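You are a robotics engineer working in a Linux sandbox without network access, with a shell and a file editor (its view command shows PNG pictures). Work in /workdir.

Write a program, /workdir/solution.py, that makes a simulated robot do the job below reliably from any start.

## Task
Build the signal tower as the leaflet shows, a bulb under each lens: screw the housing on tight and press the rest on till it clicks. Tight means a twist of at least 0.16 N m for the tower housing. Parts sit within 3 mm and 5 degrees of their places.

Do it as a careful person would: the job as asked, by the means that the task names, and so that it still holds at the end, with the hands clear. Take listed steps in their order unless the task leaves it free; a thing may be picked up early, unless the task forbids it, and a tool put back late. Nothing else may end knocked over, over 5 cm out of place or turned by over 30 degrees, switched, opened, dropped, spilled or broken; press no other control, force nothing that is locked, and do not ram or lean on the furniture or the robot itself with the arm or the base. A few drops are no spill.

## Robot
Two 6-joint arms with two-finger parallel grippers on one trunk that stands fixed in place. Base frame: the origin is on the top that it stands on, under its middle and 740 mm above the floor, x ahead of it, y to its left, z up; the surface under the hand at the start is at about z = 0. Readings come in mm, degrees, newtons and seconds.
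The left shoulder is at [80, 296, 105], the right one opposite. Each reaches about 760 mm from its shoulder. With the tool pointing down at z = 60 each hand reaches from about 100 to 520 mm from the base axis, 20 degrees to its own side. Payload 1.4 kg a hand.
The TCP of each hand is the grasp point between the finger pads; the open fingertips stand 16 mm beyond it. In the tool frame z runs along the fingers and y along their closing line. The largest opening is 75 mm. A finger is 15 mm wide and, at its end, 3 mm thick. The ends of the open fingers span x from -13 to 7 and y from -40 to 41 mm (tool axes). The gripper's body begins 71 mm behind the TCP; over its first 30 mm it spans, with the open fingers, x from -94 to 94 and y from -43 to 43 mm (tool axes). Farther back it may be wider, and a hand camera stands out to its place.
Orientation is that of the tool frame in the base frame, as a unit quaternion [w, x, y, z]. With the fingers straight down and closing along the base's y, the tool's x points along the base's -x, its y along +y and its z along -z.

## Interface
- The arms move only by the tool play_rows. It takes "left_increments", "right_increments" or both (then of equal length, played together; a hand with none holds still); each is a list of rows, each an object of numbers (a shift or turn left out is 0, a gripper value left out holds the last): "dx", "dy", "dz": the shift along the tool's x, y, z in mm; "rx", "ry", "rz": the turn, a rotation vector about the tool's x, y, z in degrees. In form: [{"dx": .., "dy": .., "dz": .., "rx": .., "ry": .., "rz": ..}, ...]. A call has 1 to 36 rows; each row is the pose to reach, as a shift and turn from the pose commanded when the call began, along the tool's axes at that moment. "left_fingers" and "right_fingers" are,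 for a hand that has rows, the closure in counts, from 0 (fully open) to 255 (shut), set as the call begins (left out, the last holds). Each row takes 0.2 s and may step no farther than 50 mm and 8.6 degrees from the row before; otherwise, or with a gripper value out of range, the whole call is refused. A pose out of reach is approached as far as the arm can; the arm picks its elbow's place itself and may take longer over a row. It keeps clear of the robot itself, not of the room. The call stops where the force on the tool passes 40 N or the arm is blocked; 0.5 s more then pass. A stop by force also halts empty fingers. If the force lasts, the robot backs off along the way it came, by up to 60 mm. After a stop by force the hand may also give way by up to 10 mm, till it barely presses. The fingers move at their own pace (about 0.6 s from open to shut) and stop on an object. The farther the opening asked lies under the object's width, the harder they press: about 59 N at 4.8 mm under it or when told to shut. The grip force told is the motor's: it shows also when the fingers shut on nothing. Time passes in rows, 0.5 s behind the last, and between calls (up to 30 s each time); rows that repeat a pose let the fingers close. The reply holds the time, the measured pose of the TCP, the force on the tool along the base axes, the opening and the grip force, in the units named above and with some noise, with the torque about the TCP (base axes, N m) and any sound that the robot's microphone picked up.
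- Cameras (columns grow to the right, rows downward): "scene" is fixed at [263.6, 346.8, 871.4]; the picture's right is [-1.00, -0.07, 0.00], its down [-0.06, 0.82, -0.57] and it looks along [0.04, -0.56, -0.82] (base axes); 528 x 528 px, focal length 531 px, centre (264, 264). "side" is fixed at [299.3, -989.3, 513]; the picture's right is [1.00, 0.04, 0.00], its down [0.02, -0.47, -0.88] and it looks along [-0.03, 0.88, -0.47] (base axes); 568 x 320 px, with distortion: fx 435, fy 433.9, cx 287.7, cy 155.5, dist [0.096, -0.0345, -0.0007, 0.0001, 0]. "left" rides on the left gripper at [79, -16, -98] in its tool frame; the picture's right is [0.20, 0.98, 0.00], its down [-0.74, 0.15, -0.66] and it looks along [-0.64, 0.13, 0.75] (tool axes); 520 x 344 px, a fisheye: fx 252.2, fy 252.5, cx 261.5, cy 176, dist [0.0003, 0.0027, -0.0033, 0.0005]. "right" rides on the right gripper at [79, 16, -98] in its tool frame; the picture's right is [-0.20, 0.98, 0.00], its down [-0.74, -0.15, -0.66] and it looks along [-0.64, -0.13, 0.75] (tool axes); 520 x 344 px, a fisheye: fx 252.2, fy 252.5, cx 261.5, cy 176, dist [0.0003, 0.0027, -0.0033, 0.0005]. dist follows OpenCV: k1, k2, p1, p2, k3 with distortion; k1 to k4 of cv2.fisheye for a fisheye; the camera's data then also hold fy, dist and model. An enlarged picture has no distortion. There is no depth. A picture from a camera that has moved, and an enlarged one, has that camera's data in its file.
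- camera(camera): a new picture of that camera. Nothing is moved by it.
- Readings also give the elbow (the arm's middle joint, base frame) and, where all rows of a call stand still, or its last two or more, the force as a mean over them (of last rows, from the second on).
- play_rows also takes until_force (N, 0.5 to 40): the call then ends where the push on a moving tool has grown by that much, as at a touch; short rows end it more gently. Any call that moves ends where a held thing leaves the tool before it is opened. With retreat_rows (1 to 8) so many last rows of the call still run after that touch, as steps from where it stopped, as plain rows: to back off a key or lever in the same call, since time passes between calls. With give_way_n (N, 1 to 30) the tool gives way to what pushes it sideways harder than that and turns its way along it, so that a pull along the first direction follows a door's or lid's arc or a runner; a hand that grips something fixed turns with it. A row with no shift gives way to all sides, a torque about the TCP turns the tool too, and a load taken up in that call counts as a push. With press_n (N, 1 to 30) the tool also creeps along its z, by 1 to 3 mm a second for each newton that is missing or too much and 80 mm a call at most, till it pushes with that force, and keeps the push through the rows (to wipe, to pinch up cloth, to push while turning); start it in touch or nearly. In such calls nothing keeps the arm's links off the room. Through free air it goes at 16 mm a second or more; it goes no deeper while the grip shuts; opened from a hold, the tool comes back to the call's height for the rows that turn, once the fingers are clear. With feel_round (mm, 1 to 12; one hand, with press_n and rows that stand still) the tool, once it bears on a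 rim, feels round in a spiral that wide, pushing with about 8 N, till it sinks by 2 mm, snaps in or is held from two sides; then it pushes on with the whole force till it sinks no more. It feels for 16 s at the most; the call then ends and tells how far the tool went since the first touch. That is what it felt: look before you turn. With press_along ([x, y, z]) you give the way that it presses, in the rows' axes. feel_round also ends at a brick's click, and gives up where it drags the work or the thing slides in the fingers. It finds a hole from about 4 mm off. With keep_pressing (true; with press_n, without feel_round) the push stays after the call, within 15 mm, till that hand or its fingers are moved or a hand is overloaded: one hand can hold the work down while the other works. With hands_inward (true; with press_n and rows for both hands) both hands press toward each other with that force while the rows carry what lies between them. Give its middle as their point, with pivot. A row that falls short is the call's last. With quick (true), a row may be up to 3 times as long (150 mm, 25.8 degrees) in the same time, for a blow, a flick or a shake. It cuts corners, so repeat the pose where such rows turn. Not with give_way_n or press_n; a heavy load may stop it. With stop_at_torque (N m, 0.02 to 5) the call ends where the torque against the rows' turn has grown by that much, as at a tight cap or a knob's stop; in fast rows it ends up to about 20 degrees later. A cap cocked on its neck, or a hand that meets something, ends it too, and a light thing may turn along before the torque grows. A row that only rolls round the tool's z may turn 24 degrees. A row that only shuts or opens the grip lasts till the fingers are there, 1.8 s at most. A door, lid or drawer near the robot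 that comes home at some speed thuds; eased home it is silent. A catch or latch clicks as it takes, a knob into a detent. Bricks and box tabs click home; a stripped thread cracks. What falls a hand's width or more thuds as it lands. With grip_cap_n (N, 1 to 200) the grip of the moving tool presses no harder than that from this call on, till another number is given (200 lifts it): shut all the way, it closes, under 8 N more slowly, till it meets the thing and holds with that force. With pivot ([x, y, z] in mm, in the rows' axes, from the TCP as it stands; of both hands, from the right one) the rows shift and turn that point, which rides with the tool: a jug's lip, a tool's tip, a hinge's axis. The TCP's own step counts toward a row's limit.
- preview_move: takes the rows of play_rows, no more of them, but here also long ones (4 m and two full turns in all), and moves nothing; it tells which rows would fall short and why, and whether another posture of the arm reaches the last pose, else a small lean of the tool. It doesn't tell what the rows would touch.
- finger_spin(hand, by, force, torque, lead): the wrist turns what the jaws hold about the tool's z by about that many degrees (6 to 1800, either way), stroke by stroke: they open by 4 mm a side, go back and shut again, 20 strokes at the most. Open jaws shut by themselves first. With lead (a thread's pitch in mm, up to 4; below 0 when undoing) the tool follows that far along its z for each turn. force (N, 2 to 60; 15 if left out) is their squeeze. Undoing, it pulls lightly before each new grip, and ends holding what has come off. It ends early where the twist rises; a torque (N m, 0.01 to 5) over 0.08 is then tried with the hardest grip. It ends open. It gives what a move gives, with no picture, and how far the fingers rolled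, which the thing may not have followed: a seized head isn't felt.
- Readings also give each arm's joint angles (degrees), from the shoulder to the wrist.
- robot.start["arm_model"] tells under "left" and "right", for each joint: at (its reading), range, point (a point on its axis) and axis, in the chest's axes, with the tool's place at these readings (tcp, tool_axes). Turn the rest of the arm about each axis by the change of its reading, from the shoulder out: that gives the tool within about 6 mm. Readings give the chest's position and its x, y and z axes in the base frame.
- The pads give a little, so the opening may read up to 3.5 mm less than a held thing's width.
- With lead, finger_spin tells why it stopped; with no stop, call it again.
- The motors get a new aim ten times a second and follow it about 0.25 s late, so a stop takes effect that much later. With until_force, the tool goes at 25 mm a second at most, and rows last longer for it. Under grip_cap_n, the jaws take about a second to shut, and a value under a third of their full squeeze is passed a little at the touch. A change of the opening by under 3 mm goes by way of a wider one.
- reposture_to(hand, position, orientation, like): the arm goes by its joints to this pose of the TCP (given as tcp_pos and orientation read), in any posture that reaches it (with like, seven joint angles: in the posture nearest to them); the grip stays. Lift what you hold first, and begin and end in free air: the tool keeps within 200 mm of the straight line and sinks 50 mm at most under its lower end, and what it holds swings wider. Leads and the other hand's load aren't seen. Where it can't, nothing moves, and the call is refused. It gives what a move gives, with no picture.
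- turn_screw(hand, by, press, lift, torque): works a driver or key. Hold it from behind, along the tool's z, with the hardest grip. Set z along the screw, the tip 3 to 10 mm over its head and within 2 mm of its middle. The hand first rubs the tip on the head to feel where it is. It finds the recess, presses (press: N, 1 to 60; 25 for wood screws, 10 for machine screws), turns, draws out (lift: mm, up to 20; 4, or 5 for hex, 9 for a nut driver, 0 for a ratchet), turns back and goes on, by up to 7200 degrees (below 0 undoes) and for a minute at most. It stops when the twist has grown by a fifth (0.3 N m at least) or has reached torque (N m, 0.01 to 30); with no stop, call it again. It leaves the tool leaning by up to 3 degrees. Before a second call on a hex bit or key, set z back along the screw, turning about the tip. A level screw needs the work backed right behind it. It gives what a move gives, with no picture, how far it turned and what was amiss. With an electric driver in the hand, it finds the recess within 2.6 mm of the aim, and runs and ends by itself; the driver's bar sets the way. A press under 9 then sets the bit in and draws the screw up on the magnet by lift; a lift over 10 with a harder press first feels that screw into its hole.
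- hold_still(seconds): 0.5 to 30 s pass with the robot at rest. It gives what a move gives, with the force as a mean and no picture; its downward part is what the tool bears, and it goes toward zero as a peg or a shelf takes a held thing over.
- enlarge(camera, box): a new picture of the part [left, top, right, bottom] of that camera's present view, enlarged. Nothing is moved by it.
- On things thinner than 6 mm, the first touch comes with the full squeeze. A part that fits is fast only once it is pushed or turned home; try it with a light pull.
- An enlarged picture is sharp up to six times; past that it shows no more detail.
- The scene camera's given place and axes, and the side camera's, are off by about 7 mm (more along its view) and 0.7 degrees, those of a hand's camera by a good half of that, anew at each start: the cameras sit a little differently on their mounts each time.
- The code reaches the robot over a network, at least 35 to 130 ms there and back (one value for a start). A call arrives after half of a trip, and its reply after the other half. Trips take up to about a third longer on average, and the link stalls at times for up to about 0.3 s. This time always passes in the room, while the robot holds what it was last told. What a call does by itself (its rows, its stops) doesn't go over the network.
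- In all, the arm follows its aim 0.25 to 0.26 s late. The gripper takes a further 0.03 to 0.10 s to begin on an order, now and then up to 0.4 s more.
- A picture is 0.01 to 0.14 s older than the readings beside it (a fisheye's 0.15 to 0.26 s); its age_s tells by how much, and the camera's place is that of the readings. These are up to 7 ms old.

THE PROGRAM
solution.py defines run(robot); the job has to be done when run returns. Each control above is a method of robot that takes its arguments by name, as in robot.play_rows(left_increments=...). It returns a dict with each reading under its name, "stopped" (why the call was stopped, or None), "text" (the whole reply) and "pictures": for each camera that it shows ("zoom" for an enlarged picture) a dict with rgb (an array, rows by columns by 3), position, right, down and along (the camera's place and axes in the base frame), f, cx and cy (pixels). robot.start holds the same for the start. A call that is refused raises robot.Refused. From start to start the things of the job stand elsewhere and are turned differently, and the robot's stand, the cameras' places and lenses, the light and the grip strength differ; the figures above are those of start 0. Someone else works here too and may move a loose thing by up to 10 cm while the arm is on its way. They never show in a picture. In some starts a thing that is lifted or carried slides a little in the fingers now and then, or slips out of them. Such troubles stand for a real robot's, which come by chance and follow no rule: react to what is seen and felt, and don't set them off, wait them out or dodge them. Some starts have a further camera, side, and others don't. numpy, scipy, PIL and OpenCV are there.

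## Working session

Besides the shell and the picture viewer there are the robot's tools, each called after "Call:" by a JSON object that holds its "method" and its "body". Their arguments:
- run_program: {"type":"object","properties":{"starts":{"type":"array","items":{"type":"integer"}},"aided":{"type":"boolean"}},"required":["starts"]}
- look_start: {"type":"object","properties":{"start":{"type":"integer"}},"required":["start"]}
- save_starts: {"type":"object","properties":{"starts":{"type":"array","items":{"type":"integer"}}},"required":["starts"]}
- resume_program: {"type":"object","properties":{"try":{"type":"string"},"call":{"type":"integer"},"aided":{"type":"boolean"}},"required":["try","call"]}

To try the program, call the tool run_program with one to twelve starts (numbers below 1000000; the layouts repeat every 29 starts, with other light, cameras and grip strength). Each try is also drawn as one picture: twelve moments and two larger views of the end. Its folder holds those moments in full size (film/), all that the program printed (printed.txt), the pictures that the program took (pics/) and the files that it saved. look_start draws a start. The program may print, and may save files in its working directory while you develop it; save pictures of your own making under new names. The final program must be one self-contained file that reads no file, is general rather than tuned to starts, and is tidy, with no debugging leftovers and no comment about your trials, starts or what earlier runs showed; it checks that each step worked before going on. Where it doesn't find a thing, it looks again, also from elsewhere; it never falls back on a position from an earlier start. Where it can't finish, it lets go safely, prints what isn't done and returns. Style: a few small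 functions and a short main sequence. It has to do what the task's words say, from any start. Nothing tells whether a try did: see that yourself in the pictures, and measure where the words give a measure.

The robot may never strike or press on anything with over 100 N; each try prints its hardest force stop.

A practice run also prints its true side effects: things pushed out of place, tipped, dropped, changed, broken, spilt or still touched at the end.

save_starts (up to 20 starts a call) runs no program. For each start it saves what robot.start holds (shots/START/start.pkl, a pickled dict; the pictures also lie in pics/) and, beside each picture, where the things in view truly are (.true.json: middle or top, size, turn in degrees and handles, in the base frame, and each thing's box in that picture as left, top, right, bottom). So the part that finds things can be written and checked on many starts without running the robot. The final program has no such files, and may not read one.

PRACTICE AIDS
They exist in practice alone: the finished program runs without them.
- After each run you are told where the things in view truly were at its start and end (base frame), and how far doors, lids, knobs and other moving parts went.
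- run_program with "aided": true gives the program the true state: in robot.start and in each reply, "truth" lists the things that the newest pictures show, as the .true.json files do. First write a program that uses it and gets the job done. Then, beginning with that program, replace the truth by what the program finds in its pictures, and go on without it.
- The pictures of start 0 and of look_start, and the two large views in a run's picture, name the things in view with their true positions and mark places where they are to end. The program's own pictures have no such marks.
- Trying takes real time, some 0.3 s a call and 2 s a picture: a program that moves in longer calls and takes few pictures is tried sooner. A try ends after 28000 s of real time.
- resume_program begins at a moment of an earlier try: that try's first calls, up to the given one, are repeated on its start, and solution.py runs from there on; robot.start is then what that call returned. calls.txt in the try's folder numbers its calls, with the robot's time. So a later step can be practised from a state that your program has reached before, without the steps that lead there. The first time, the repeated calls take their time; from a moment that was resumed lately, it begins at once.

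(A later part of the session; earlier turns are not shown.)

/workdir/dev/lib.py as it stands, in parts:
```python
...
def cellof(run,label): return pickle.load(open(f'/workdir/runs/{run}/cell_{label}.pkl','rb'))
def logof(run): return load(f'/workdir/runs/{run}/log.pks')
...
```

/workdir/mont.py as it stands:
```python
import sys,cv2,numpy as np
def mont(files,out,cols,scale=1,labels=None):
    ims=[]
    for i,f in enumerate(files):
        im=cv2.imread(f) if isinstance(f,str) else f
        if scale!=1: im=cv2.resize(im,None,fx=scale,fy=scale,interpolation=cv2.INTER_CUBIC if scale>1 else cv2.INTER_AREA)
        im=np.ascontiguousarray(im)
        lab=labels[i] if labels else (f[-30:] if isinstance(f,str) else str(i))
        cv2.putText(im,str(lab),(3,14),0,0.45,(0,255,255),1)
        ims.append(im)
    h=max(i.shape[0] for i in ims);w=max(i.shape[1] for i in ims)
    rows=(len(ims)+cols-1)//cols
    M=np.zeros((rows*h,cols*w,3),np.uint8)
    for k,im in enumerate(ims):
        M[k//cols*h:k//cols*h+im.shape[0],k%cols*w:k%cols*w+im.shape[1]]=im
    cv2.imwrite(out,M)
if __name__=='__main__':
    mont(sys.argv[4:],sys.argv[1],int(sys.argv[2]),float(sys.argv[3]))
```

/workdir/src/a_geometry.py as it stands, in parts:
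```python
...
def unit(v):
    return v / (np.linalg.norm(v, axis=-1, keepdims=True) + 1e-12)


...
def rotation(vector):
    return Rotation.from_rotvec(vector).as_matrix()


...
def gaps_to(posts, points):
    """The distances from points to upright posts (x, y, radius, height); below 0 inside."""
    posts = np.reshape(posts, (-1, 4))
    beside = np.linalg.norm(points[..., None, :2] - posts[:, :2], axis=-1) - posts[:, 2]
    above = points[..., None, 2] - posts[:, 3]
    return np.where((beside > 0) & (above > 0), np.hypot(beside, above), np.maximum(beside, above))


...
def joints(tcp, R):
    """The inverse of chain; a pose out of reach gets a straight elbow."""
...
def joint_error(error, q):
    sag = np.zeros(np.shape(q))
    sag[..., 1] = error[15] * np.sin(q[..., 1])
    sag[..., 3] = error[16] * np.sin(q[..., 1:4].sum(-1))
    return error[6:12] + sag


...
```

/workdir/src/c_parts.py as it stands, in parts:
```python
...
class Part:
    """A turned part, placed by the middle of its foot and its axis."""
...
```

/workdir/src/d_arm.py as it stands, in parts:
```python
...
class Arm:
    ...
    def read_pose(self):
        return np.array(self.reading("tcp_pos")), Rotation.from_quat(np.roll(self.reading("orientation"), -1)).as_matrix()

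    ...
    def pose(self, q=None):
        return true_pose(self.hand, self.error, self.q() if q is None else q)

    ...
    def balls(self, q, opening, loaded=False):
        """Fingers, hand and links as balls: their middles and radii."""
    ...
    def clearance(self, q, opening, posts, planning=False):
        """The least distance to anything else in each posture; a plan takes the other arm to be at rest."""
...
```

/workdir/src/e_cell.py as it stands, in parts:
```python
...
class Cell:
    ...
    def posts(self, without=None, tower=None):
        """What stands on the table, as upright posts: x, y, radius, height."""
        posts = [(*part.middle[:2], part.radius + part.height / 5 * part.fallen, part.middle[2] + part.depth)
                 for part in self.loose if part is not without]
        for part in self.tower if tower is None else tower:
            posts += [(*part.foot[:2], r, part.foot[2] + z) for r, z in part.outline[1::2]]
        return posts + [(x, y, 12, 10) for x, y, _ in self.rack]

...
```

Call:
{"method": "run_program", "body": {"starts": [112,113,114,115,116,117,118,119,120,122,124,126], "aided": false}}

```text
start 112: the program ran to its end; ended at 692 s after 281 calls; force stops 0; side effects: none; picture: runs/039_start112/film.png
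truly, at the start (base frame, mm): tower housing middle [235.0, 309.0, 21.0], turned -117.0 degrees; led bulb middle [405.0, 145.0, 13.0], turned -132.0 degrees; lens middle [151.0, -94.0, 21.0], turned 1.0 degrees; led bulb middle [627.0, 518.0, 13.0], turned 55.0 degrees; lens middle [581.0, 388.0, 21.0], turned 128.0 degrees; led bulb middle [381.0, 110.0, 13.0], turned -177.0 degrees; lens middle [117.0, 180.0, 21.0], turned 134.0 degrees; led bulb middle [279.0, 188.0, 13.0], turned -81.0 degrees; lens middle [324.0, 497.0, 21.0], turned -125.0 degrees; buzzer middle [473.0, 271.0, 16.0], turned 58.0 degrees; tower cap middle [682.0, 325.0, 10.0], turned -53.0 degrees; leaflet middle [520.0, 1.0, 133.0], turned -129.0 degrees
truly, at the end (base frame, mm): tower housing middle [354.0, 212.0, 29.0], turned -176.0 degrees; led bulb middle [354.0, 212.0, 90.0], turned -152.0 degrees; lens middle [354.0, 212.0, 63.0], turned 61.0 degrees; led bulb middle [354.0, 212.0, 158.0], turned 25.0 degrees; lens middle [354.0, 212.0, 97.0], turned 107.0 degrees; led bulb middle [354.0, 212.0, 124.0], turned -166.0 degrees; lens middle [354.0, 212.0, 131.0], turned -121.0 degrees; led bulb middle [354.0, 212.0, 56.0], turned -90.0 degrees; lens middle [354.0, 212.0, 166.0], turned 175.0 degrees; buzzer middle [354.0, 212.0, 195.0], turned 58.0 degrees; tower cap middle [354.0, 212.0, 213.0], turned -75.0 degrees; leaflet middle [520.0, 1.0, 133.0], turned -129.0 degrees
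trouble: the orange is not where it was
The tower is built. [1276s cpu 167]

start 113: the program ran to its end; ended at 546 s after 229 calls; force stops 0; side effects: none; picture: runs/039_start113/film.png
truly, at the start (base frame, mm): tower housing middle [267.0, 340.0, 21.0], turned 130.0 degrees; led bulb middle [435.0, 246.0, 13.0], turned 89.0 degrees; lens middle [257.0, -30.0, 21.0], turned 94.0 degrees; led bulb middle [618.0, 500.0, 13.0], turned 5.0 degrees; lens middle [246.0, 251.0, 21.0], turned -13.0 degrees; led bulb middle [272.0, 79.0, 13.0], turned 159.0 degrees; lens middle [220.0, 159.0, 21.0], turned -58.0 degrees; led bulb middle [545.0, 525.0, 13.0], turned 176.0 degrees; lens middle [458.0, 509.0, 21.0], turned -52.0 degrees; buzzer middle [184.0, 69.0, 16.0], turned 124.0 degrees; tower cap middle [650.0, 437.0, 10.0], turned 15.0 degrees; leaflet middle [597.0, 90.0, 133.0], turned -123.0 degrees
truly, at the end (base frame, mm): tower housing middle [354.0, 212.0, 29.0], turned 71.0 degrees; led bulb middle [354.0, 212.0, 56.0], turned 79.0 degrees; lens middle [354.0, 212.0, 63.0], turned 134.0 degrees; led bulb middle [354.0, 212.0, 158.0], turned -25.0 degrees; lens middle [354.0, 212.0, 97.0], turned -53.0 degrees; led bulb middle [354.0, 212.0, 90.0], turned -171.0 degrees; lens middle [354.0, 212.0, 131.0], turned -67.0 degrees; led bulb middle [354.0, 212.0, 124.0], turned 126.0 degrees; lens middle [354.0, 212.0, 166.0], turned -82.0 degrees; buzzer middle [354.0, 212.0, 195.0], turned 175.0 degrees; tower cap middle [354.0, 212.0, 213.0], turned -15.0 degrees
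The tower is built. [1047s cpu 127]

start 114: the program ran to its end; ended at 583 s after 263 calls; force stops 0; side effects: none; picture: runs/039_start114/film.png
truly, at the start (base frame, mm): tower housing middle [224.0, 114.0, 21.0], turned -31.0 degrees; led bulb middle [257.0, 286.0, 13.0], turned 44.0 degrees; lens middle [44.0, 119.0, 21.0], turned 159.0 degrees; led bulb middle [555.0, 401.0, 13.0], turned -115.0 degrees; lens middle [568.0, 291.0, 21.0], turned 141.0 degrees; led bulb middle [326.0, 523.0, 13.0], turned 7.0 degrees; lens middle [149.0, 16.0, 21.0], turned -31.0 degrees; led bulb middle [284.0, 138.0, 13.0], turned 143.0 degrees; lens middle [673.0, 394.0, 21.0], turned -52.0 degrees; buzzer middle [459.0, 261.0, 16.0], turned 95.0 degrees; tower cap middle [378.0, 434.0, 10.0], turned 42.0 degrees; leaflet middle [617.0, 66.0, 133.0], turned -129.0 degrees
truly, at the end (base frame, mm): tower housing middle [354.0, 212.0, 29.0], turned 33.0 degrees; led bulb middle [354.0, 212.0, 90.0], turned 3.0 degrees; lens middle [354.0, 212.0, 63.0], turned 179.0 degrees; led bulb middle [354.0, 212.0, 124.0], turned -106.0 degrees; lens middle [354.0, 212.0, 97.0], turned 131.0 degrees; led bulb middle [354.0, 212.0, 158.0], turned -43.0 degrees; lens middle [354.0, 212.0, 131.0], turned 39.0 degrees; led bulb middle [354.0, 212.0, 56.0], turned 164.0 degrees; lens middle [354.0, 212.0, 166.0], turned -61.0 degrees; buzzer middle [354.0, 212.0, 195.0], turned 95.0 degrees; tower cap middle [354.0, 212.0, 213.0], turned 2.0 degrees
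trouble: the housing is not where it was
The tower is built. [1098s cpu 129]

start 115: the program ran to its end; ended at 590 s after 251 calls; force stops 0; side effects: none; picture: runs/039_start115/film.png
truly, at the start (base frame, mm): tower housing middle [241.0, -327.0, 21.0], turned -31.0 degrees; led bulb middle [329.0, 113.0, 13.0], turned -49.0 degrees; lens middle [209.0, -188.0, 21.0], turned -12.0 degrees; led bulb middle [297.0, 173.0, 13.0], turned 7.0 degrees; lens middle [105.0, 35.0, 21.0], turned -108.0 degrees; led bulb middle [143.0, -55.0, 13.0], turned 3.0 degrees; lens middle [93.0, -129.0, 21.0], turned 134.0 degrees; led bulb middle [337.0, 173.0, 13.0], turned -131.0 degrees; lens middle [288.0, -166.0, 21.0], turned -82.0 degrees; buzzer middle [270.0, 27.0, 16.0], turned 163.0 degrees; tower cap middle [430.0, 238.0, 10.0], turned -178.0 degrees; leaflet middle [523.0, -77.0, 133.0], turned -86.0 degrees
truly, at the end (base frame, mm): tower housing middle [250.0, -50.0, 29.0], turned 80.0 degrees; led bulb middle [250.0, -50.0, 90.0], turned -39.0 degrees; lens middle [250.0, -50.0, 63.0], turned 48.0 degrees; led bulb middle [250.0, -50.0, 124.0], turned -44.0 degrees; lens middle [250.0, -50.0, 97.0], turned -118.0 degrees; led bulb middle [250.0, -50.0, 56.0], turned 13.0 degrees; lens middle [250.0, -50.0, 131.0], turned 175.0 degrees; led bulb middle [250.0, -50.0, 158.0], turned -171.0 degrees; lens middle [250.0, -50.0, 166.0], turned -62.0 degrees; buzzer middle [250.0, -50.0, 195.0], turned -167.0 degrees; tower cap middle [250.0, -50.0, 213.0], turned 131.0 degrees
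The tower is built. [1149s cpu 136]

start 116: the program ran to its end; ended at 705 s after 301 calls; force stops 0; side effects: none; picture: runs/039_start116/film.png
truly, at the start (base frame, mm): tower housing middle [372.0, -224.0, 21.0], turned -113.0 degrees; led bulb middle [289.0, -17.0, 13.0], turned 162.0 degrees; lens middle [580.0, -338.0, 21.0], turned 113.0 degrees; led bulb middle [110.0, 148.0, 13.0], turned -36.0 degrees; lens middle [363.0, -87.0, 21.0], turned 98.0 degrees; led bulb middle [112.0, -156.0, 13.0], turned -59.0 degrees; lens middle [301.0, -388.0, 21.0], turned 0.0 degrees; led bulb middle [280.0, -313.0, 13.0], turned -112.0 degrees; lens middle [146.0, -224.0, 21.0], turned -60.0 degrees; buzzer middle [425.0, -321.0, 16.0], turned 162.0 degrees; tower cap middle [234.0, -244.0, 10.0], turned -143.0 degrees; leaflet middle [558.0, -2.0, 133.0], turned -41.0 degrees
truly, at the end (base frame, mm): tower housing middle [283.0, -141.0, 29.0], turned -88.0 degrees; led bulb middle [283.0, -141.0, 124.0], turned 151.0 degrees; lens middle [283.0, -141.0, 63.0], turned 132.0 degrees; led bulb middle [283.0, -141.0, 158.0], turned -126.0 degrees; lens middle [283.0, -141.0, 97.0], turned 108.0 degrees; led bulb middle [283.0, -141.0, 56.0], turned -9.0 degrees; lens middle [283.0, -141.0, 131.0], turned 40.0 degrees; led bulb middle [283.0, -141.0, 90.0], turned -73.0 degrees; lens middle [283.0, -141.0, 166.0], turned 30.0 degrees; buzzer middle [283.0, -141.0, 195.0], turned -168.0 degrees; tower cap middle [283.0, -141.0, 213.0], turned -93.0 degrees; leaflet middle [558.0, -2.0, 133.0], turned -41.0 degrees
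trouble: the bulb is not where it was
trouble: the left arm fell short
trouble: the left arm fell short
The tower is built. [1321s cpu 177]

start 117: the program ran to its end; ended at 529 s after 247 calls; force stops 0; side effects: none; picture: runs/039_start117/film.png
truly, at the start (base frame, mm): tower housing middle [107.0, -19.0, 21.0], turned -80.0 degrees; led bulb middle [241.0, 186.0, 13.0], turned 27.0 degrees; lens middle [205.0, -53.0, 21.0], turned -157.0 degrees; led bulb middle [438.0, 258.0, 13.0], turned 120.0 degrees; lens middle [322.0, 384.0, 21.0], turned 173.0 degrees; led bulb middle [242.0, 277.0, 13.0], turned 125.0 degrees; lens middle [317.0, 111.0, 21.0], turned -17.0 degrees; led bulb middle [382.0, 297.0, 13.0], turned 77.0 degrees; lens middle [525.0, 592.0, 21.0], turned 68.0 degrees; buzzer middle [152.0, 102.0, 16.0], turned -171.0 degrees; tower cap middle [539.0, 300.0, 10.0], turned 70.0 degrees; leaflet middle [588.0, 69.0, 133.0], turned -125.0 degrees
truly, at the end (base frame, mm): tower housing middle [354.0, 212.0, 29.0], turned -36.0 degrees; led bulb middle [354.0, 212.0, 124.0], turned 17.0 degrees; lens middle [354.0, 212.0, 63.0], turned -107.0 degrees; led bulb middle [354.0, 212.0, 90.0], turned 110.0 degrees; lens middle [354.0, 212.0, 97.0], turned 133.0 degrees; led bulb middle [354.0, 212.0, 158.0], turned 76.0 degrees; lens middle [354.0, 212.0, 131.0], turned 33.0 degrees; led bulb middle [354.0, 212.0, 56.0], turned 37.0 degrees; lens middle [354.0, 212.0, 166.0], turned 28.0 degrees; buzzer middle [354.0, 212.0, 195.0], turned -160.0 degrees; tower cap middle [354.0, 212.0, 213.0], turned 50.0 degrees
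The tower is built. [1086s cpu 130]

start 118: the program ran to its end; ended at 621 s after 264 calls; force stops 0; side effects: none; picture: runs/039_start118/film.png
truly, at the start (base frame, mm): tower housing middle [389.0, -217.0, 21.0], turned 51.0 degrees; led bulb middle [294.0, 9.0, 13.0], turned 64.0 degrees; lens middle [301.0, -148.0, 21.0], turned -161.0 degrees; led bulb middle [407.0, 133.0, 13.0], turned -80.0 degrees; lens middle [174.0, 452.0, 21.0], turned 77.0 degrees; led bulb middle [350.0, 374.0, 13.0], turned 67.0 degrees; lens middle [179.0, -169.0, 21.0], turned 53.0 degrees; led bulb middle [79.0, 150.0, 13.0], turned -73.0 degrees; lens middle [196.0, 132.0, 21.0], turned 90.0 degrees; buzzer middle [351.0, 224.0, 16.0], turned 129.0 degrees; tower cap middle [260.0, 445.0, 10.0], turned 12.0 degrees; leaflet middle [588.0, 49.0, 133.0], turned -94.0 degrees
truly, at the end (base frame, mm): tower housing middle [300.0, 100.0, 29.0], turned 78.0 degrees; led bulb middle [300.0, 100.0, 56.0], turned 75.0 degrees; lens middle [300.0, 100.0, 63.0], turned -141.0 degrees; led bulb middle [300.0, 100.0, 90.0], turned -90.0 degrees; lens middle [300.0, 100.0, 97.0], turned -53.0 degrees; led bulb middle [300.0, 100.0, 158.0], turned 17.0 degrees; lens middle [300.0, 100.0, 131.0], turned 73.0 degrees; led bulb middle [300.0, 100.0, 124.0], turned -124.0 degrees; lens middle [300.0, 100.0, 166.0], turned 81.0 degrees; buzzer middle [300.0, 100.0, 195.0], turned 109.0 degrees; tower cap middle [300.0, 100.0, 213.0], turned -77.0 degrees
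trouble: the housing is not where it was
The tower is built. [1172s cpu 140]

start 119: the program ran to its end; ended at 695 s after 310 calls; force stops 1, the hardest at 40 N; side effects: none; picture: runs/039_start119/film.png
truly, at the start (base frame, mm): tower housing middle [216.0, -110.0, 21.0], turned -135.0 degrees; led bulb middle [474.0, 225.0, 13.0], turned 151.0 degrees; lens middle [406.0, 139.0, 21.0], turned 32.0 degrees; led bulb middle [289.0, 263.0, 13.0], turned -171.0 degrees; lens middle [262.0, 338.0, 21.0], turned 11.0 degrees; led bulb middle [592.0, 231.0, 13.0], turned 53.0 degrees; lens middle [246.0, 183.0, 21.0], turned 139.0 degrees; led bulb middle [338.0, 317.0, 13.0], turned -150.0 degrees; lens middle [611.0, 466.0, 21.0], turned -111.0 degrees; buzzer middle [93.0, 42.0, 16.0], turned 90.0 degrees; tower cap middle [518.0, 271.0, 10.0], turned -58.0 degrees; leaflet middle [576.0, 10.0, 133.0], turned -132.0 degrees
truly, at the end (base frame, mm): tower housing middle [354.0, 212.0, 29.0], turned -78.0 degrees; led bulb middle [354.0, 212.0, 124.0], turned 172.0 degrees; lens middle [354.0, 212.0, 63.0], turned 51.0 degrees; led bulb middle [354.0, 212.0, 56.0], turned -151.0 degrees; lens middle [354.0, 212.0, 97.0], turned -38.0 degrees; led bulb middle [301.0, 250.0, 9.0], turned 54.0 degrees; lens middle [354.0, 212.0, 131.0], turned 129.0 degrees; led bulb middle [354.0, 212.0, 90.0], turned -160.0 degrees; lens middle [354.0, 212.0, 166.0], turned -179.0 degrees; buzzer middle [354.0, 212.0, 195.0], turned -170.0 degrees; tower cap middle [354.0, 212.0, 213.0], turned -58.0 degrees; leaflet middle [576.0, 10.0, 133.0], turned -132.0 degrees
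trouble: the left arm fell short
trouble: the left arm was stopped: stopped in row 11 (left hand): the force on the tool passed its limit at 40 N (the readings are from after the stop); the commanded pose is now the measured one
trouble: the red is not where it was
The tower is built. [1278s cpu 166]

start 120: the program ran to its end; ended at 609 s after 265 calls; force stops 0; side effects: none; picture: runs/039_start120/film.png
truly, at the start (base frame, mm): tower housing middle [409.0, -519.0, 21.0], turned 149.0 degrees; led bulb middle [196.0, -363.0, 13.0], turned 0.0 degrees; lens middle [592.0, -330.0, 21.0], turned 104.0 degrees; led bulb middle [447.0, -275.0, 13.0], turned -141.0 degrees; lens middle [395.0, -83.0, 21.0], turned 49.0 degrees; led bulb middle [169.0, -275.0, 13.0], turned -18.0 degrees; lens middle [384.0, -381.0, 21.0], turned 69.0 degrees; led bulb middle [246.0, -315.0, 13.0], turned -8.0 degrees; lens middle [267.0, -16.0, 21.0], turned -144.0 degrees; buzzer middle [299.0, -267.0, 16.0], turned -30.0 degrees; tower cap middle [10.0, -123.0, 10.0], turned 69.0 degrees; leaflet middle [577.0, -12.0, 133.0], turned -50.0 degrees
truly, at the end (base frame, mm): tower housing middle [354.0, -212.0, 29.0], turned -161.0 degrees; led bulb middle [354.0, -212.0, 124.0], turned 100.0 degrees; lens middle [354.0, -212.0, 63.0], turned 124.0 degrees; led bulb middle [354.0, -212.0, 56.0], turned -121.0 degrees; lens middle [354.0, -212.0, 97.0], turned 39.0 degrees; led bulb middle [354.0, -212.0, 158.0], turned 73.0 degrees; lens middle [354.0, -212.0, 131.0], turned 99.0 degrees; led bulb middle [354.0, -212.0, 90.0], turned 52.0 degrees; lens middle [354.0, -212.0, 166.0], turned -174.0 degrees; buzzer middle [354.0, -212.0,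 195.0], turned -50.0 degrees; tower cap middle [354.0, -212.0, 213.0], turned -81.0 degrees
The tower is built. [1188s cpu 150]

start 122: the program ran to its end; ended at 718 s after 285 calls; force stops 0; side effects: none; picture: runs/039_start122/film.png
truly, at the start (base frame, mm): tower housing middle [157.0, -150.0, 21.0], turned -45.0 degrees; led bulb middle [203.0, 362.0, 13.0], turned 99.0 degrees; lens middle [445.0, -137.0, 21.0], turned -104.0 degrees; led bulb middle [335.0, 416.0, 13.0], turned 118.0 degrees; lens middle [340.0, 85.0, 21.0], turned 3.0 degrees; led bulb middle [346.0, 237.0, 13.0], turned -111.0 degrees; lens middle [250.0, 65.0, 21.0], turned -10.0 degrees; led bulb middle [133.0, 467.0, 13.0], turned 50.0 degrees; lens middle [375.0, 164.0, 21.0], turned -165.0 degrees; buzzer middle [153.0, 239.0, 16.0], turned 175.0 degrees; tower cap middle [433.0, 530.0, 10.0], turned -5.0 degrees; leaflet middle [579.0, 168.0, 133.0], turned -90.0 degrees
truly, at the end (base frame, mm): tower housing middle [300.0, 200.0, 29.0], turned 18.0 degrees; led bulb middle [300.0, 200.0, 90.0], turned 120.0 degrees; lens middle [300.0, 200.0, 63.0], turned -64.0 degrees; led bulb middle [300.0, 200.0, 124.0], turned 78.0 degrees; lens middle [300.0, 200.0, 97.0], turned 33.0 degrees; led bulb middle [300.0, 200.0, 56.0], turned -141.0 degrees; lens middle [300.0, 200.0, 131.0], turned 20.0 degrees; led bulb middle [300.0, 200.0, 158.0], turned -71.0 degrees; lens middle [300.0, 200.0, 166.0], turned -125.0 degrees; buzzer middle [300.0, 200.0, 195.0], turned 105.0 degrees; tower cap middle [300.0, 200.0, 213.0], turned -55.0 degrees
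trouble: the right arm fell short
The tower is built. [1281s cpu 188]

start 124: the program ran to its end; ended at 591 s after 262 calls; force stops 0; side effects: none; picture: runs/039_start124/film.png
truly, at the start (base frame, mm): tower housing middle [182.0, 234.0, 21.0], turned -9.0 degrees; led bulb middle [495.0, 341.0, 13.0], turned -128.0 degrees; lens middle [177.0, 50.0, 21.0], turned -48.0 degrees; led bulb middle [233.0, 323.0, 13.0], turned 19.0 degrees; lens middle [547.0, 290.0, 21.0], turned -95.0 degrees; led bulb middle [449.0, 306.0, 13.0], turned 138.0 degrees; lens middle [426.0, 225.0, 21.0], turned -79.0 degrees; led bulb middle [544.0, 503.0, 13.0], turned -95.0 degrees; lens middle [360.0, 531.0, 21.0], turned 62.0 degrees; buzzer middle [349.0, 300.0, 16.0], turned -62.0 degrees; tower cap middle [650.0, 474.0, 10.0], turned -161.0 degrees; leaflet middle [606.0, 77.0, 133.0], turned -130.0 degrees
truly, at the end (base frame, mm): tower housing middle [354.0, 212.0, 29.0], turned -26.0 degrees; led bulb middle [354.0, 212.0, 124.0], turned -138.0 degrees; lens middle [354.0, 212.0, 63.0], turned -8.0 degrees; led bulb middle [354.0, 212.0, 90.0], turned -51.0 degrees; lens middle [354.0, 212.0, 97.0], turned -105.0 degrees; led bulb middle [354.0, 212.0, 56.0], turned 168.0 degrees; lens middle [354.0, 212.0, 131.0], turned -69.0 degrees; led bulb middle [354.0, 212.0, 158.0], turned -154.0 degrees; lens middle [354.0, 212.0, 166.0], turned 28.0 degrees; buzzer middle [354.0, 212.0, 195.0], turned 17.0 degrees; tower cap middle [354.0, 212.0, 213.0], turned 170.0 degrees
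trouble: the left arm was stopped: stopped in row 17 (left hand): the held thing left the tool; the commanded pose is now the measured one
The tower is built. [1133s cpu 135]

start 126: the program ran to its end; ended at 712 s after 313 calls; force stops 0; side effects: none; picture: runs/039_start126/film.png
truly, at the start (base frame, mm): tower housing middle [154.0, 209.0, 21.0], turned 76.0 degrees; led bulb middle [192.0, 334.0, 13.0], turned -101.0 degrees; lens middle [203.0, 101.0, 21.0], turned -73.0 degrees; led bulb middle [149.0, 346.0, 13.0], turned 160.0 degrees; lens middle [402.0, 266.0, 21.0], turned -38.0 degrees; led bulb middle [215.0, 227.0, 13.0], turned -153.0 degrees; lens middle [120.0, -14.0, 21.0], turned -128.0 degrees; led bulb middle [121.0, 408.0, 13.0], turned -105.0 degrees; lens middle [263.0, 714.0, 21.0], turned -145.0 degrees; buzzer middle [377.0, 353.0, 16.0], turned 24.0 degrees; tower cap middle [392.0, 444.0, 10.0], turned -106.0 degrees; leaflet middle [593.0, 239.0, 133.0], turned -94.0 degrees
truly, at the end (base frame, mm): tower housing middle [300.0, 300.0, 29.0], turned 97.0 degrees; led bulb middle [300.0, 300.0, 56.0], turned -160.0 degrees; lens middle [300.0, 300.0, 63.0], turned 8.0 degrees; led bulb middle [300.0, 300.0, 124.0], turned 49.0 degrees; lens middle [300.0, 300.0, 97.0], turned -29.0 degrees; led bulb middle [300.0, 300.0, 90.0], turned -152.0 degrees; lens middle [300.0, 300.0, 131.0], turned -8.0 degrees; led bulb middle [300.0, 300.0, 158.0], turned -136.0 degrees; lens middle [300.0, 300.0, 166.0], turned 146.0 degrees; buzzer middle [300.0, 300.0, 195.0], turned 34.0 degrees; tower cap middle [300.0, 300.0, 213.0], turned -126.0 degrees; leaflet middle [593.0, 239.0, 133.0], turned -94.0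 degrees
The tower is built. [1325s cpu 204]
```

```bash
cd /workdir && awk '/== orange/,0' runs/039_start119/out.txt | cut -c1-170 | head -70; echo ------; grep -n -B6 -A6 "fell short" runs/039_start116/out.txt | cut -c1-170; echo -----; grep -n -B6 -A6 "fell short" runs/039_start122/out.txt | cut -c1-170
```

```text
== orange t 721 call 148
take orange [245.69 181.25   0.  ] left 28.0 -4.0
  sight orange [ 0.55  0.66 -0.96] 0.85 orange
  sight orange [ 0.34 -0.34 -0.02] 0.73 orange
  held [ 8.13 -0.44 27.25] [-0.47 -0.   -0.88] 0.73 48.8
  held [ 8.01 -0.66 27.3 ] [-0.47 -0.   -0.88] 0.72 48.8
  tower [ 0.85  1.16 -0.89] [-0.01 -0.    1.  ] 0.7
  held [ 8.64 -0.41 26.6 ] [-0.47  0.   -0.88] 0.7 48.8
  tower [ 0.71  0.49 -0.42] [-0. -0.  1.] 0.86
  miss [-0.48 -3.28 -0.34] 0.4
  held [ 8.65 -0.41 26.58] [-0.47  0.   -0.88] 0.7 48.8
  tower [ 0.49 -0.48 -0.57] [-0. -0.  1.] 0.9
  miss [-0.87 -1.59  0.63] 0.1
  held [ 8.67 -0.36 26.71] [-0.47  0.   -0.88] 0.71 48.8
  tower [ 0.42 -0.48 -0.43] [-0.01 -0.    1.  ] 0.88
  miss [-0.4   0.82  0.54] 0.2
  pressed heard: snap [-0.8, 0.2, 9.5] [-0.32 -0.31 -0.93]
checkpoint 07 call 168
== bulb t 784 call 168
take bulb [592.03 229.5    0.  ] left 35.0 -4.0
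  sight bulb [3.55 1.58 1.15] 0.61 bulb
  sight bulb [-0.01 -0.6   0.01] 0.59 None
  held [ 8.97 -0.28 26.87] [-0.56 -0.01 -0.83] 0.55 15.4
  held [ 8.83 -0.15 27.73] [-0.57 -0.   -0.82] 0.51 15.4
  tower [ 0.41  0.84 -0.2 ] [-0. -0.  1.] 0.82
  held [ 9.45 -0.26 27.48] [-0.57 -0.   -0.82] 0.51 15.4
  tower [ 0.1   0.63 -0.32] [-0. -0.  1.] 0.8
  miss [ 0.03 -1.2  -0.59] 0.1
  held [ 9.29  0.22 27.25] [-0.57 -0.   -0.82] 0.54 15.4
  tower [-0.01  0.11 -0.31] [-0. -0.  1.] 0.81
  miss [-0.1  -1.1  -0.33] 0.6
  pressed heard: snap [-2.5, 0.4, 10.5] [ 2.14  0.26 -1.79]
checkpoint 08 call 189
== red t 842 call 189
take red [612.05 465.41   0.  ] left 35.0 -15.1
  sight red [8.02 5.42 4.4 ] 0.83 red
  sight red [-0.23 -0.79 -1.1 ] 0.77 red
  held [13.03 -0.62 25.66] [-0.57  0.   -0.82] 0.77 48.8
trouble: the left arm fell short
trouble: the left arm was stopped: stopped in row 11 (left hand): the force on the tool passed its limit at 40 N (the readings are from after the stop); the commanded pos
  held [13.03 -0.62 25.66] [-0.57  0.   -0.82] 0.41 49.0
== red t 932 call 210
take red [421.08  59.15   0.  ] left 28.0 -4.6
  sight red [ 1.59 -1.49  1.1 ] 0.39 None
  sight red [ 7.11 -2.76 -2.75] 0.43 None
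trouble: the red is not where it was
== red t 945 call 215
  search right [(array([424.,  60.,  22.]), np.float32(0.72))]
  examine red [424.32  60.32   0.  ] [(array([421.93,  64.01,  25.59]), array([ 0.77, -0.64, -0.01]), np.float32(0.79292756))]
ferry red [406.24  77.2   25.32] [ 0.77 -0.64 -0.01] [270.  30.   0.] left 15.0 16.0
  sight red [ 0.53 -2.4  -0.63] 0.83 None
  sight red [-1.16 -1.15 -0.11] 0.82 None
  held [16.78  0.06  7.64] [-0.96  0.01  0.26] 0.76 48.5
  held [17.4  -0.39  7.52] [-0.96 -0.    0.27] 0.79 48.5
ferry red [252.66  16.22  24.9 ] [0.77 0.64 0.  ] [240.  30.   0.] left -30.0 50.0
  sight red [ 1.36  1.29 -0.6 ] 0.79 red
  sight red [ 0.32 -0.49 -0.79] 0.77 red
  held [14.88 -0.5  23.19] [-0.86 -0.   -0.5 ] 0.78 49.0
  held [14.3   0.1  23.19] [-0.87 -0.   -0.5 ] 0.69 49.0
take red [241.5   26.44   0.  ] left 28.0 -4.5
  sight red [-1.47  3.25 -0.17] 0.81 None
  sight red [ 0.18 -0.96 -0.36] 0.76 None
  held [ 8.05  0.35 27.33] [-0.46 -0.01 -0.89] 0.74 49.0
  held [ 7.85  0.11 27.  ] [-0.47 -0.01 -0.88] 0.74 49.0
  tower [-0.63 -0.2  -1.42] [-0.    0.01  1.  ] 0.56
  held [ 7.79 -0.03 27.41] [-0.47 -0.   -0.88] 0.77 49.0
  tower [ 0.29 -1.58 -1.08] [ 0.01 -0.01  1.  ] 0.87
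  miss [ 1.12 -0.63  1.  ] 0.3
  held [ 8.28  0.05 26.76] [-0.47 -0.01 -0.88] 0.76 49.0
  tower [-0.07 -1.58 -1.57] [0. 0. 1.] 0.87
------
147-  miss [ 0.41  0.63 -0.2 ] 0.4
148-  pressed heard: snap [-2.8, -1.7, 10.9] [ 2.39  0.29 -2.02]
149-checkpoint 08 call 215
150-== red t 1019 call 215
151-take red [ 146.21 -223.47    0.  ] left 35.0 -15.3
152-  sight red [-2.63 -1.1   0.77] 0.81 red
153:trouble: the left arm fell short
154-== red t 1042 call 221
155-ferry red [ 145.56 -223.68    0.  ] [0. 0. 1.] [  90. -150.    0.] left 42.0 42.0
156-  sight red [-0.12 -1.02 -0.42] 0.84 red
157:trouble: the left arm fell short
158-== red t 1066 call 226
159-ferry red [ 145.57 -223.81    0.  ] [0. 0. 1.] [  90. -150.    0.] right -10.0 -10.0
160-  sight red [0.12 0.67 0.1 ] 0.93 red
161-  sight red [0.24 0.04 0.27] 0.94 red
162-  held [-4.22 -0.1  29.56] [ 0.18  0.   -0.98] 0.89 48.5
163-  held [-3.42 -0.27 29.38] [ 0.17 -0.   -0.98] 0.9 48.5
-----
4-wall (array([ 1.  ,  0.01, -0.  ]), np.float64(763.4794666906998))
5-map base(298,203|0.81) hous(152,-152|0.77) bulb(345,238|0.79) bulb(336,418|0.79) buzz(153,253|0.80) bulb(133,472|0.82) bulb(203,366|0.83) cap(433,530|0.85) blue(440,-14
6-survey time 360 rack 153
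7-checkpoint 00 call 21
8-ferry buzzer [152.69 252.7    0.  ] [0. 0. 1.] [150. 120.   0.] right 42.0 42.0
9-  sight buzzer [ -9.56 -12.75  13.18] 0.74 buzzer
10:trouble: the right arm fell short
11-ferry buzzer [151.12 241.32   0.  ] [0. 0. 1.] [150. 120.   0.] right 42.0 42.0
12-  sight buzzer [ 1.73 -0.12  0.22] 0.79 buzzer
13-  sight buzzer [ 0.11 -0.43  1.01] 0.75 buzzer
14-  held [ 9.22  0.44 20.81] [-0.67  0.   -0.75] 0.73 48.6
15-  held [ 9.18  0.18 20.85] [-0.66  0.   -0.75] 0.74 48.6
16-== housing t 475 call 47
```

```bash
cd /workdir/dev && cat t69.py; sed -n 1,40p logwrap.py; python3 - <<'E'
from lib import *
L=logof('039_start119'); cell=cellof('039_start119','08'); arm=cell.arms[0]
for i in range(189,213):
    n,k,r=L[i]
    if n in('enlarge','camera'): print(i,n); continue
    cell.reply=r; tcp,R=arm.pose()
    rows=k.get('left_increments') or k.get('right_increments') or []
    print(i,n,'L' if 'left_increments' in k else 'R',len(rows),tcp.round(),np.degrees(arm.q()).round(),r['left_force'],'|',[l[:260] for l in r['text'].split('\n') if l.strip() and not l.startswith(('left_','right_','chest','t:','left joints allow','right joints allow'))])
E
```

```text
from lib import *
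import sys
run=sys.argv[1]; cell=cellof(*sys.argv[2:4]); L=logof(run); arm=[a for a in cell.arms if a.hand==sys.argv[4]][0]
NAIL = np.array([1.5, 0, 14.])
for i,(n,k,r) in enumerate(L):
    if n=='play_rows' and not isinstance(r,str):
        rows=k.get(arm.hand+'_increments')
        if rows is None: cell.reply=r; continue
        t0,R0=arm.read_pose() if i>1 else (0,np.eye(3)); cell.reply=r; t,R=arm.pose(); t1,R1=arm.read_pose()
        last=rows[-1]; cmd=t0+R0@np.array([last.get(a,0) for a in('dx','dy','dz')])
        print(i,len(rows),'nail',(t+R@NAIL).round(1),'read-cmd',(t1-cmd).round(1),'q',np.degrees(arm.q()).round(),r[arm.hand+'_joint angles'],r[arm.hand+'_force'],r['stopped'],[l for l in r['text'].split('\n') if l.strip() and not l.startswith(('left_','right_','chest','t:','left joints allow','right joints allow'))])
    elif n=='start' and 'left_tcp_pos' in r: cell.reply=r
import pickle
class Log:
    def __init__(s,robot):
        s.robot=robot; s.start=robot.start; s.Refused=robot.Refused; s.log=[]; s.f=open('log.pks','wb'); s.add(('start',{},robot.start))
    def add(s,x): s.log.append(None); pickle.dump(x,s.f); s.f.flush()
    def __getattr__(s,n):
        def f(**k):
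            if len(s.log)>900: raise SystemError('call limit')
            try: r=getattr(s.robot,n)(**k)
            except s.robot.Refused as e:
                s.add((n,k,str(e))); raise
            s.add((n,k,r)); return r
        return f
    def save(s): s.f.close()
def load(path):
    L=[]
    with open(path,'rb') as f:
        try:
            while True: L.append(pickle.load(f))
        except EOFError: return L
189 play_rows L 6 [345. 212. 196.] [-16. -10.  89.  66.   3.  -5.] [-1.4, -0.2, -0.5] | []
190 play_rows L 32 [604. 464.  74.] [16. 59. 20. 66.  2. -3.] [0.7, 0.2, 0.7] | []
191 enlarge
192 play_rows L 14 [607. 466.  74.] [16. 68.  2. 76.  2. -3.] [0.8, -0.7, -1.0] | []
193 play_rows L 11 [613. 467.  81.] [16. 67.  3. 74.  2. -3.] [0.0, -0.3, 0.2] | []
194 play_rows L 15 [615. 470.  43.] [16. 63. 20. 62.  2. -3.] [-2.1, -1.3, -0.3] | []
195 play_rows L 9 [613. 468.  40.] [16. 62. 22. 61.  2. -3.] [0.0, 1.5, 1.3] | []
196 enlarge
197 play_rows L 11 [611. 468.  31.] [16. 61. 25. 59.  2. -3.] [-1.1, -0.3, 0.7] | []
198 play_rows L 9 [614. 468.  31.] [16. 61. 25. 59.  2. -3.] [-0.7, 0.3, 0.8] | []
199 play_rows L 3 [614. 467.  31.] [16. 61. 25. 58.  2. -3.] [0.8, 0.0, 0.8] | []
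200 play_rows L 14 [610. 466.  72.] [16. 67.  3. 75.  2. -3.] [1.1, 0.4, -0.9] | []
201 enlarge
202 play_rows L 25 [408. 193. 260.] [-16.  -8.  82.  52.   3.  -5.] [11.6, -3.4, 10.7] | ['heard: pop']
203 play_rows L 14 [426. 192.  78.] [-22.  15.  89.  48.  22. -20.] [2.9, 1.6, 0.2] | ['heard: thud', 'stops so far: 1, the hardest at 40 N', 'stopped in row 11 (left hand): the force on the tool passed its limit at 40 N (the readings are from after the stop); the commanded pose is now the measured one']
204 play_rows L 7 [420. 193. 118.] [-21.  14.  80.  60.  21. -21.] [-0.2, 0.5, -1.1] | ['heard: pop, pop, pop', 'stops so far: 1, the hardest at 40 N']
205 play_rows L 15 [419.  64.  55.] [-30.  20.  87.  38.  -6.   8.] [0.9, 0.0, 1.1] | ['stops so far: 1, the hardest at 40 N']
206 enlarge
207 play_rows L 6 [419.  64.  35.] [-30.  22.  91.  33.  -6.   8.] [0.3, -0.4, -0.4] | ['stops so far: 1, the hardest at 40 N']
208 play_rows L 8 [420.  64.  28.] [-30.  22.  92.  31.  -6.   8.] [-0.5, 0.7, 0.2] | ['stops so far: 1, the hardest at 40 N']
209 play_rows L 3 [419.  63.  28.] [-30.  22.  92.  31.  -6.   8.] [0.2, -0.2, 0.2] | ['stops so far: 1, the hardest at 40 N']
210 play_rows L 7 [421.  63.  70.] [-30.  19.  86.  40.  -6.   8.] [-0.6, 0.6, -0.3] | ['stops so far: 1, the hardest at 40 N']
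211 play_rows L 9 [417.  65.  77.] [-30.  24.  75.  53.  -6.   9.] [0.1, 0.2, 1.0] | ['stops so far: 1, the hardest at 40 N']
212 enlarge
```

View /workdir/runs/039_start119/film.png

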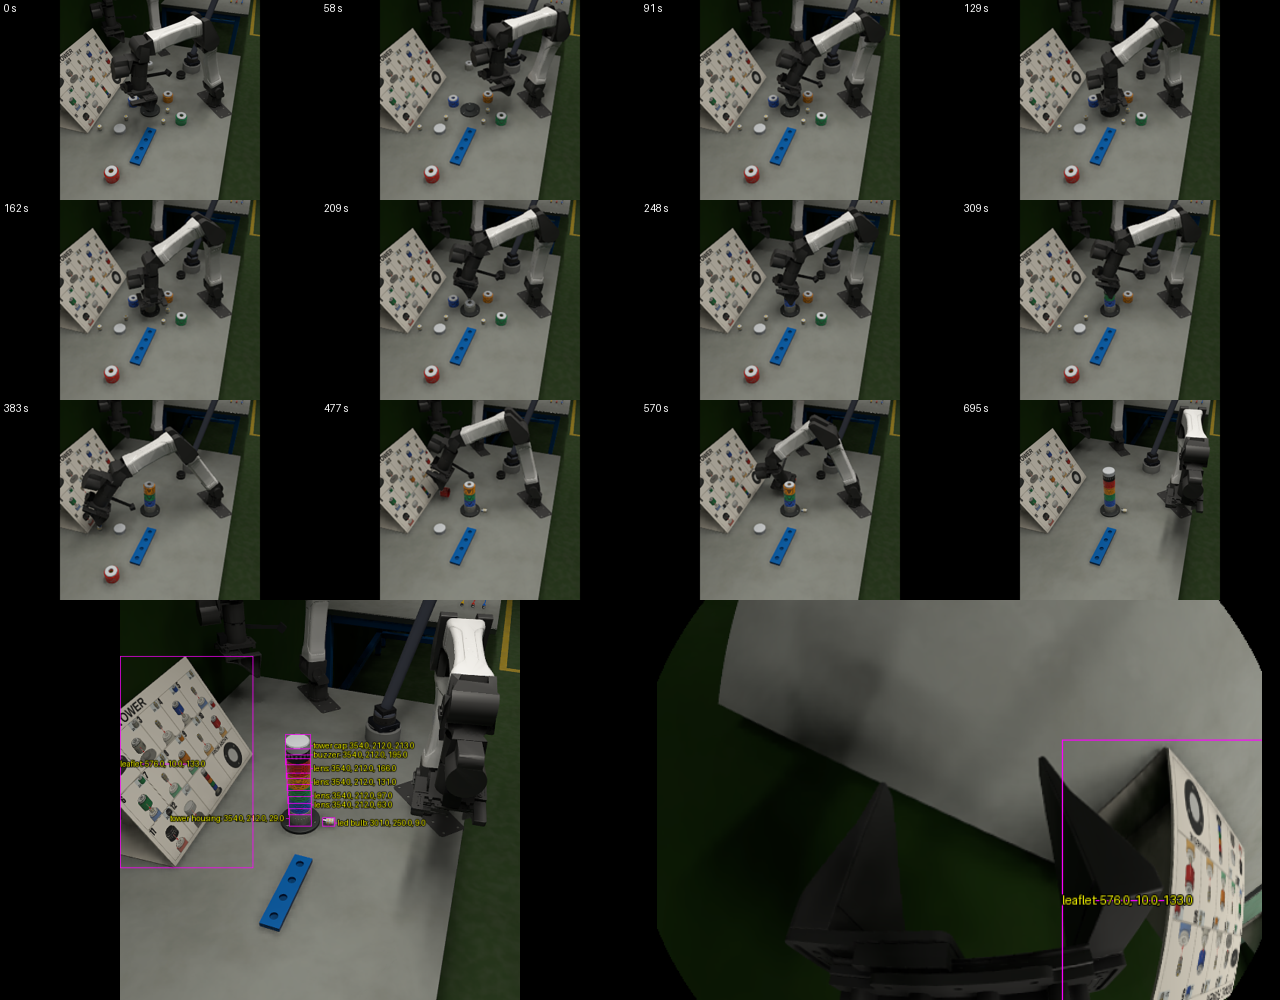

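```bash
cd /workdir/dev && python3 - <<'E'
from lib import *
L=logof('039_start119'); cell=cellof('039_start119','08'); arm=cell.arms[0]
cell.reply=L[200][2]
red=[p for p in cell.loose if p.kind=='red'][0]; cell.loose.remove(red)
arm.held=Part('red',[13.03,-0.62,25.66],unit(np.array([-.57,0,-.82])))
t0,R0=arm.read_pose(); posts=cell.posts()
print('start',arm.clearance(arm.q(),48.8,posts), cell.leaflet, cell.wall)
for row in L[202][1]['left_increments']:
    t=t0+R0@[row[a] for a in('dx','dy','dz')]; R=R0@rotation(np.radians([row[a] for a in('rx','ry','rz')]))
    q=joints(t-SHOULDER['left'],R); q=q+joint_error(arm.error,q)
    m,r=arm.balls(q,48.8,True); g=gaps_to(cell.posts(tower=cell.tower)[-12:],m).min(-1)-r
    g2=gaps_to([(*p.foot[:2],rr,p.foot[2]+z) for p in cell.tower for rr,z in p.outline[1::2]],m).min(-1)-r
    print(arm.pose(q)[0].round(),np.degrees(q).round(),round(arm.clearance(q,48.8,posts),1),'tower',g2.min().round(1),g2.argmin())
print(L[202][2]['text'])
print(L[203][2]['text'][-600:])
E
```

```text
start 40.18542394459509 [506.    67.    -2.28] (array([ 0.71, -0.7 ,  0.  ]), np.float64(574.886406543868))
[611. 459.  81.] [15. 66.  4. 75.  2. -3.] 49.2 tower 109.3 32
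[612. 445.  99.] [14. 63.  6. 75.  2. -3.] 67.0 tower 110.3 32
[612. 424. 125.] [12. 59.  8. 74.  2. -3.] 93.4 tower 113.9 32
[610. 402. 151.] [10. 55. 11. 74.  2. -3.] 100.1 tower 119.3 32
[605. 381. 177.] [ 8. 51. 13. 74.  2. -2.] 103.1 tower 126.2 32
[598. 359. 202.] [ 6. 47. 16. 74.  1. -2.] 106.0 tower 135.3 22
[589. 338. 226.] [ 4. 43. 18. 74.  1. -2.] 108.7 tower 130.1 22
[578. 317. 250.] [ 2. 38. 21. 73.  1. -2.] 111.3 tower 124.3 22
[564. 296. 274.] [-0. 34. 23. 73.  1. -2.] 113.6 tower 122.1 22
[549. 276. 296.] [-2. 30. 26. 73.  1. -1.] 115.7 tower 124.1 22
[530. 258. 318.] [-5. 25. 29. 73.  1. -1.] 117.6 tower 130.2 22
[510. 240. 338.] [-7. 20. 32. 73.  0. -1.] 119.2 tower 139.9 22
[488. 223. 358.] [-9. 16. 35. 72.  0. -1.] 120.5 tower 152.4 22
[463. 209. 376.] [-11.  11.  37.  72.   0.  -0.] 121.5 tower 166.0 22
[437. 195. 392.] [-14.   6.  40.  72.  -0.  -0.] 122.2 tower 180.9 22
[413. 186. 400.] [-16.   1.  44.  72.  -0.  -0.] 122.4 tower 191.2 22
[409. 189. 369.] [-16.  -0.  50.  72.   0.  -1.] 122.4 tower 174.3 22
[402. 192. 337.] [-16.  -2.  57.  72.   1.  -2.] 122.4 tower 143.2 1
[392. 196. 306.] [-16.  -3.  63.  71.   1.  -3.] 109.8 tower 109.8 1
[380. 200. 275.] [-16.  -5.  69.  71.   2.  -3.] 76.1 tower 76.1 1
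[366. 206. 244.] [-16.  -6.  76.  71.   2.  -4.] 43.3 tower 43.3 1
[355. 209. 224.] [-16.  -7.  80.  71.   3.  -5.] 23.3 tower 23.3 1
[350. 211. 215.] [-16.  -7.  82.  71.   3.  -5.] 13.6 tower 13.6 1
[350. 211. 215.] [-16.  -7.  82.  71.   3.  -5.] 13.6 tower 13.6 1
[350. 211. 215.] [-16.  -7.  82.  71.   3.  -5.] 13.6 tower 13.6 1
t: 452.2
left_tcp_pos: [418.0, 199.2, 240.6]
left_orientation: [0.401, 0.093, 0.91, -0.053]
left_force: [11.6, -3.4, 10.7]
left_mean force: [12.36, -4.29, 13.36]
left_ft_torque: [0.07, 0.14, -0.03]
left_opening: 49.0
left_gripper_force: 50.2
left_joint angles: [16.2, -8.5, 0.0, 96.5, 44.3, 92.2, 3.7]
left_elbow: [42.1, 305.0, 366.1]
right_tcp_pos: [274.4, -301.5, 151.2]
right_orientation: [0.031, -0.01, 0.999, -0.007]
right_force: [-0.4, -0.1, -0.4]
right_mean force: [-0.26, 0.02, 0.09]
right_ft_torque: [-0.01, 0.01, -0.02]
right_opening: 75.0
right_gripper_force: 0.0
right_joint angles: [0.4, -5.9, 0.0, 103.7, 78.7, 90.9, -0.8]
right_elbow: [53.1, -300.0, 368.0]
left joints allow a turn about the tool's z of: [130.0, -120.0]
chest position: [0.1, -0.0, 104.9]
chest axes: [[1.0, 0.0, 0.0001], [0.0, 1.0, 0.0001], [-0.0001, -0.0001, 1.0]]
heard: pop
1, 0.999, -0.007]
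right_force: [0.0, 0.1, -0.4]
right_ft_torque: [-0.02, -0.02, 0.02]
right_opening: 75.0
right_gripper_force: 0.0
right_joint angles: [0.5, -5.9, 0.0, 103.7, 78.7, 90.9, -0.8]
right_elbow: [53.1, -300.0, 368.0]
left joints allow a turn about the tool's z of: [140.0, -100.0]
chest position: [0.1, -0.0, 104.9]
chest axes: [[1.0, 0.0, 0.0], [0.0, 1.0, 0.0], [0.0, 0.0, 1.0]]
heard: thud
stops so far: 1, the hardest at 40 N
stopped in row 11 (left hand): the force on the tool passed its limit at 40 N (the readings are from after the stop); the commanded pose is now the measured one
```

```bash
cd /workdir/dev && python3 - <<'E'
from lib import *
L=logof('039_start119')
for i in range(189,206):
    n,k,r=L[i]
    if n=='play_rows': print(i,len(k['left_increments']),r['t'],r['left_joint angles'],r['left_elbow'],r['left_tcp_pos'])
E
ls ../runs/039_start119/film; sed -n 200,208p ../runs/039_start119/calls.txt | cut -c1-150; cd ..; python3 mont.py v/a.png 2 1.2 runs/039_start119/film/*0[89]* runs/039_start119/film/*10*
```

```text
189 6 414.3 [16.1, -10.1, 0.0, 102.5, 58.2, 91.9, 4.2] [35.1, 307.0, 365.0] [349.4, 218.7, 183.5]
190 32 422.0 [-15.8, 58.8, 0.0, 33.4, 58.8, 91.0, 2.4] [297.1, 367.0, 242.0] [609.2, 457.1, 60.3]
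192 14 427.0 [-15.9, 67.0, 0.0, 17.2, 67.7, 91.0, 2.4] [313.1, 372.0, 208.1] [612.7, 459.1, 60.2]
193 11 429.8 [-15.9, 66.9, 0.0, 16.2, 66.9, 91.0, 2.4] [313.1, 372.0, 208.1] [618.7, 460.0, 66.7]
194 15 433.3 [-16.0, 62.4, 0.0, 34.1, 54.2, 91.1, 2.2] [304.1, 370.0, 226.8] [620.7, 462.1, 28.5]
195 9 435.7 [-15.9, 61.6, 0.0, 35.9, 53.5, 91.1, 2.2] [303.1, 369.1, 229.9] [618.2, 460.8, 26.2]
197 11 438.8 [-16.0, 61.3, 0.0, 38.6, 51.6, 90.9, 2.2] [302.0, 368.9, 232.1] [616.6, 460.1, 17.1]
198 9 441.2 [-15.9, 61.0, 0.0, 39.1, 50.6, 91.0, 2.2] [301.0, 369.0, 233.0] [619.4, 460.1, 17.5]
199 3 442.5 [-15.8, 61.0, 0.0, 39.3, 50.6, 91.0, 2.3] [301.1, 368.1, 233.0] [619.3, 459.7, 17.3]
200 14 445.9 [-15.8, 67.4, 0.0, 17.0, 67.2, 91.0, 2.3] [314.1, 372.2, 207.0] [615.1, 458.8, 58.3]
202 25 452.2 [16.2, -8.5, 0.0, 96.5, 44.3, 92.2, 3.7] [42.1, 305.0, 366.1] [418.0, 199.2, 240.6]
203 14 456.4 [21.8, 14.4, 0.0, 103.1, 40.3, 110.8, 19.3] [140.0, 267.8, 361.1] [430.2, 201.0, 67.8]
204 7 458.4 [21.4, 13.4, 0.0, 94.2, 52.3, 109.6, 19.7] [135.9, 270.1, 362.0] [424.1, 202.3, 109.4]
205 15 463.6 [29.6, 20.1, 0.0, 101.4, 30.0, 82.5, -8.9] [156.1, 245.0, 353.0] [423.8, 75.9, 44.5]
00_0s.png
01_58s.png
02_91s.png
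03_129s.png
04_162s.png
05_209s.png
06_248s.png
07_309s.png
08_383s.png
09_477s.png
10_570s.png
11_695s.png
200 445.9 s play_rows
201 445.9 s enlarge
202 452.2 s play_rows
203 456.4 s play_rows
204 458.4 s play_rows
205 463.6 s play_rows
206 463.6 s enlarge
207 466.4 s play_rows
208 468.6 s play_rows
```

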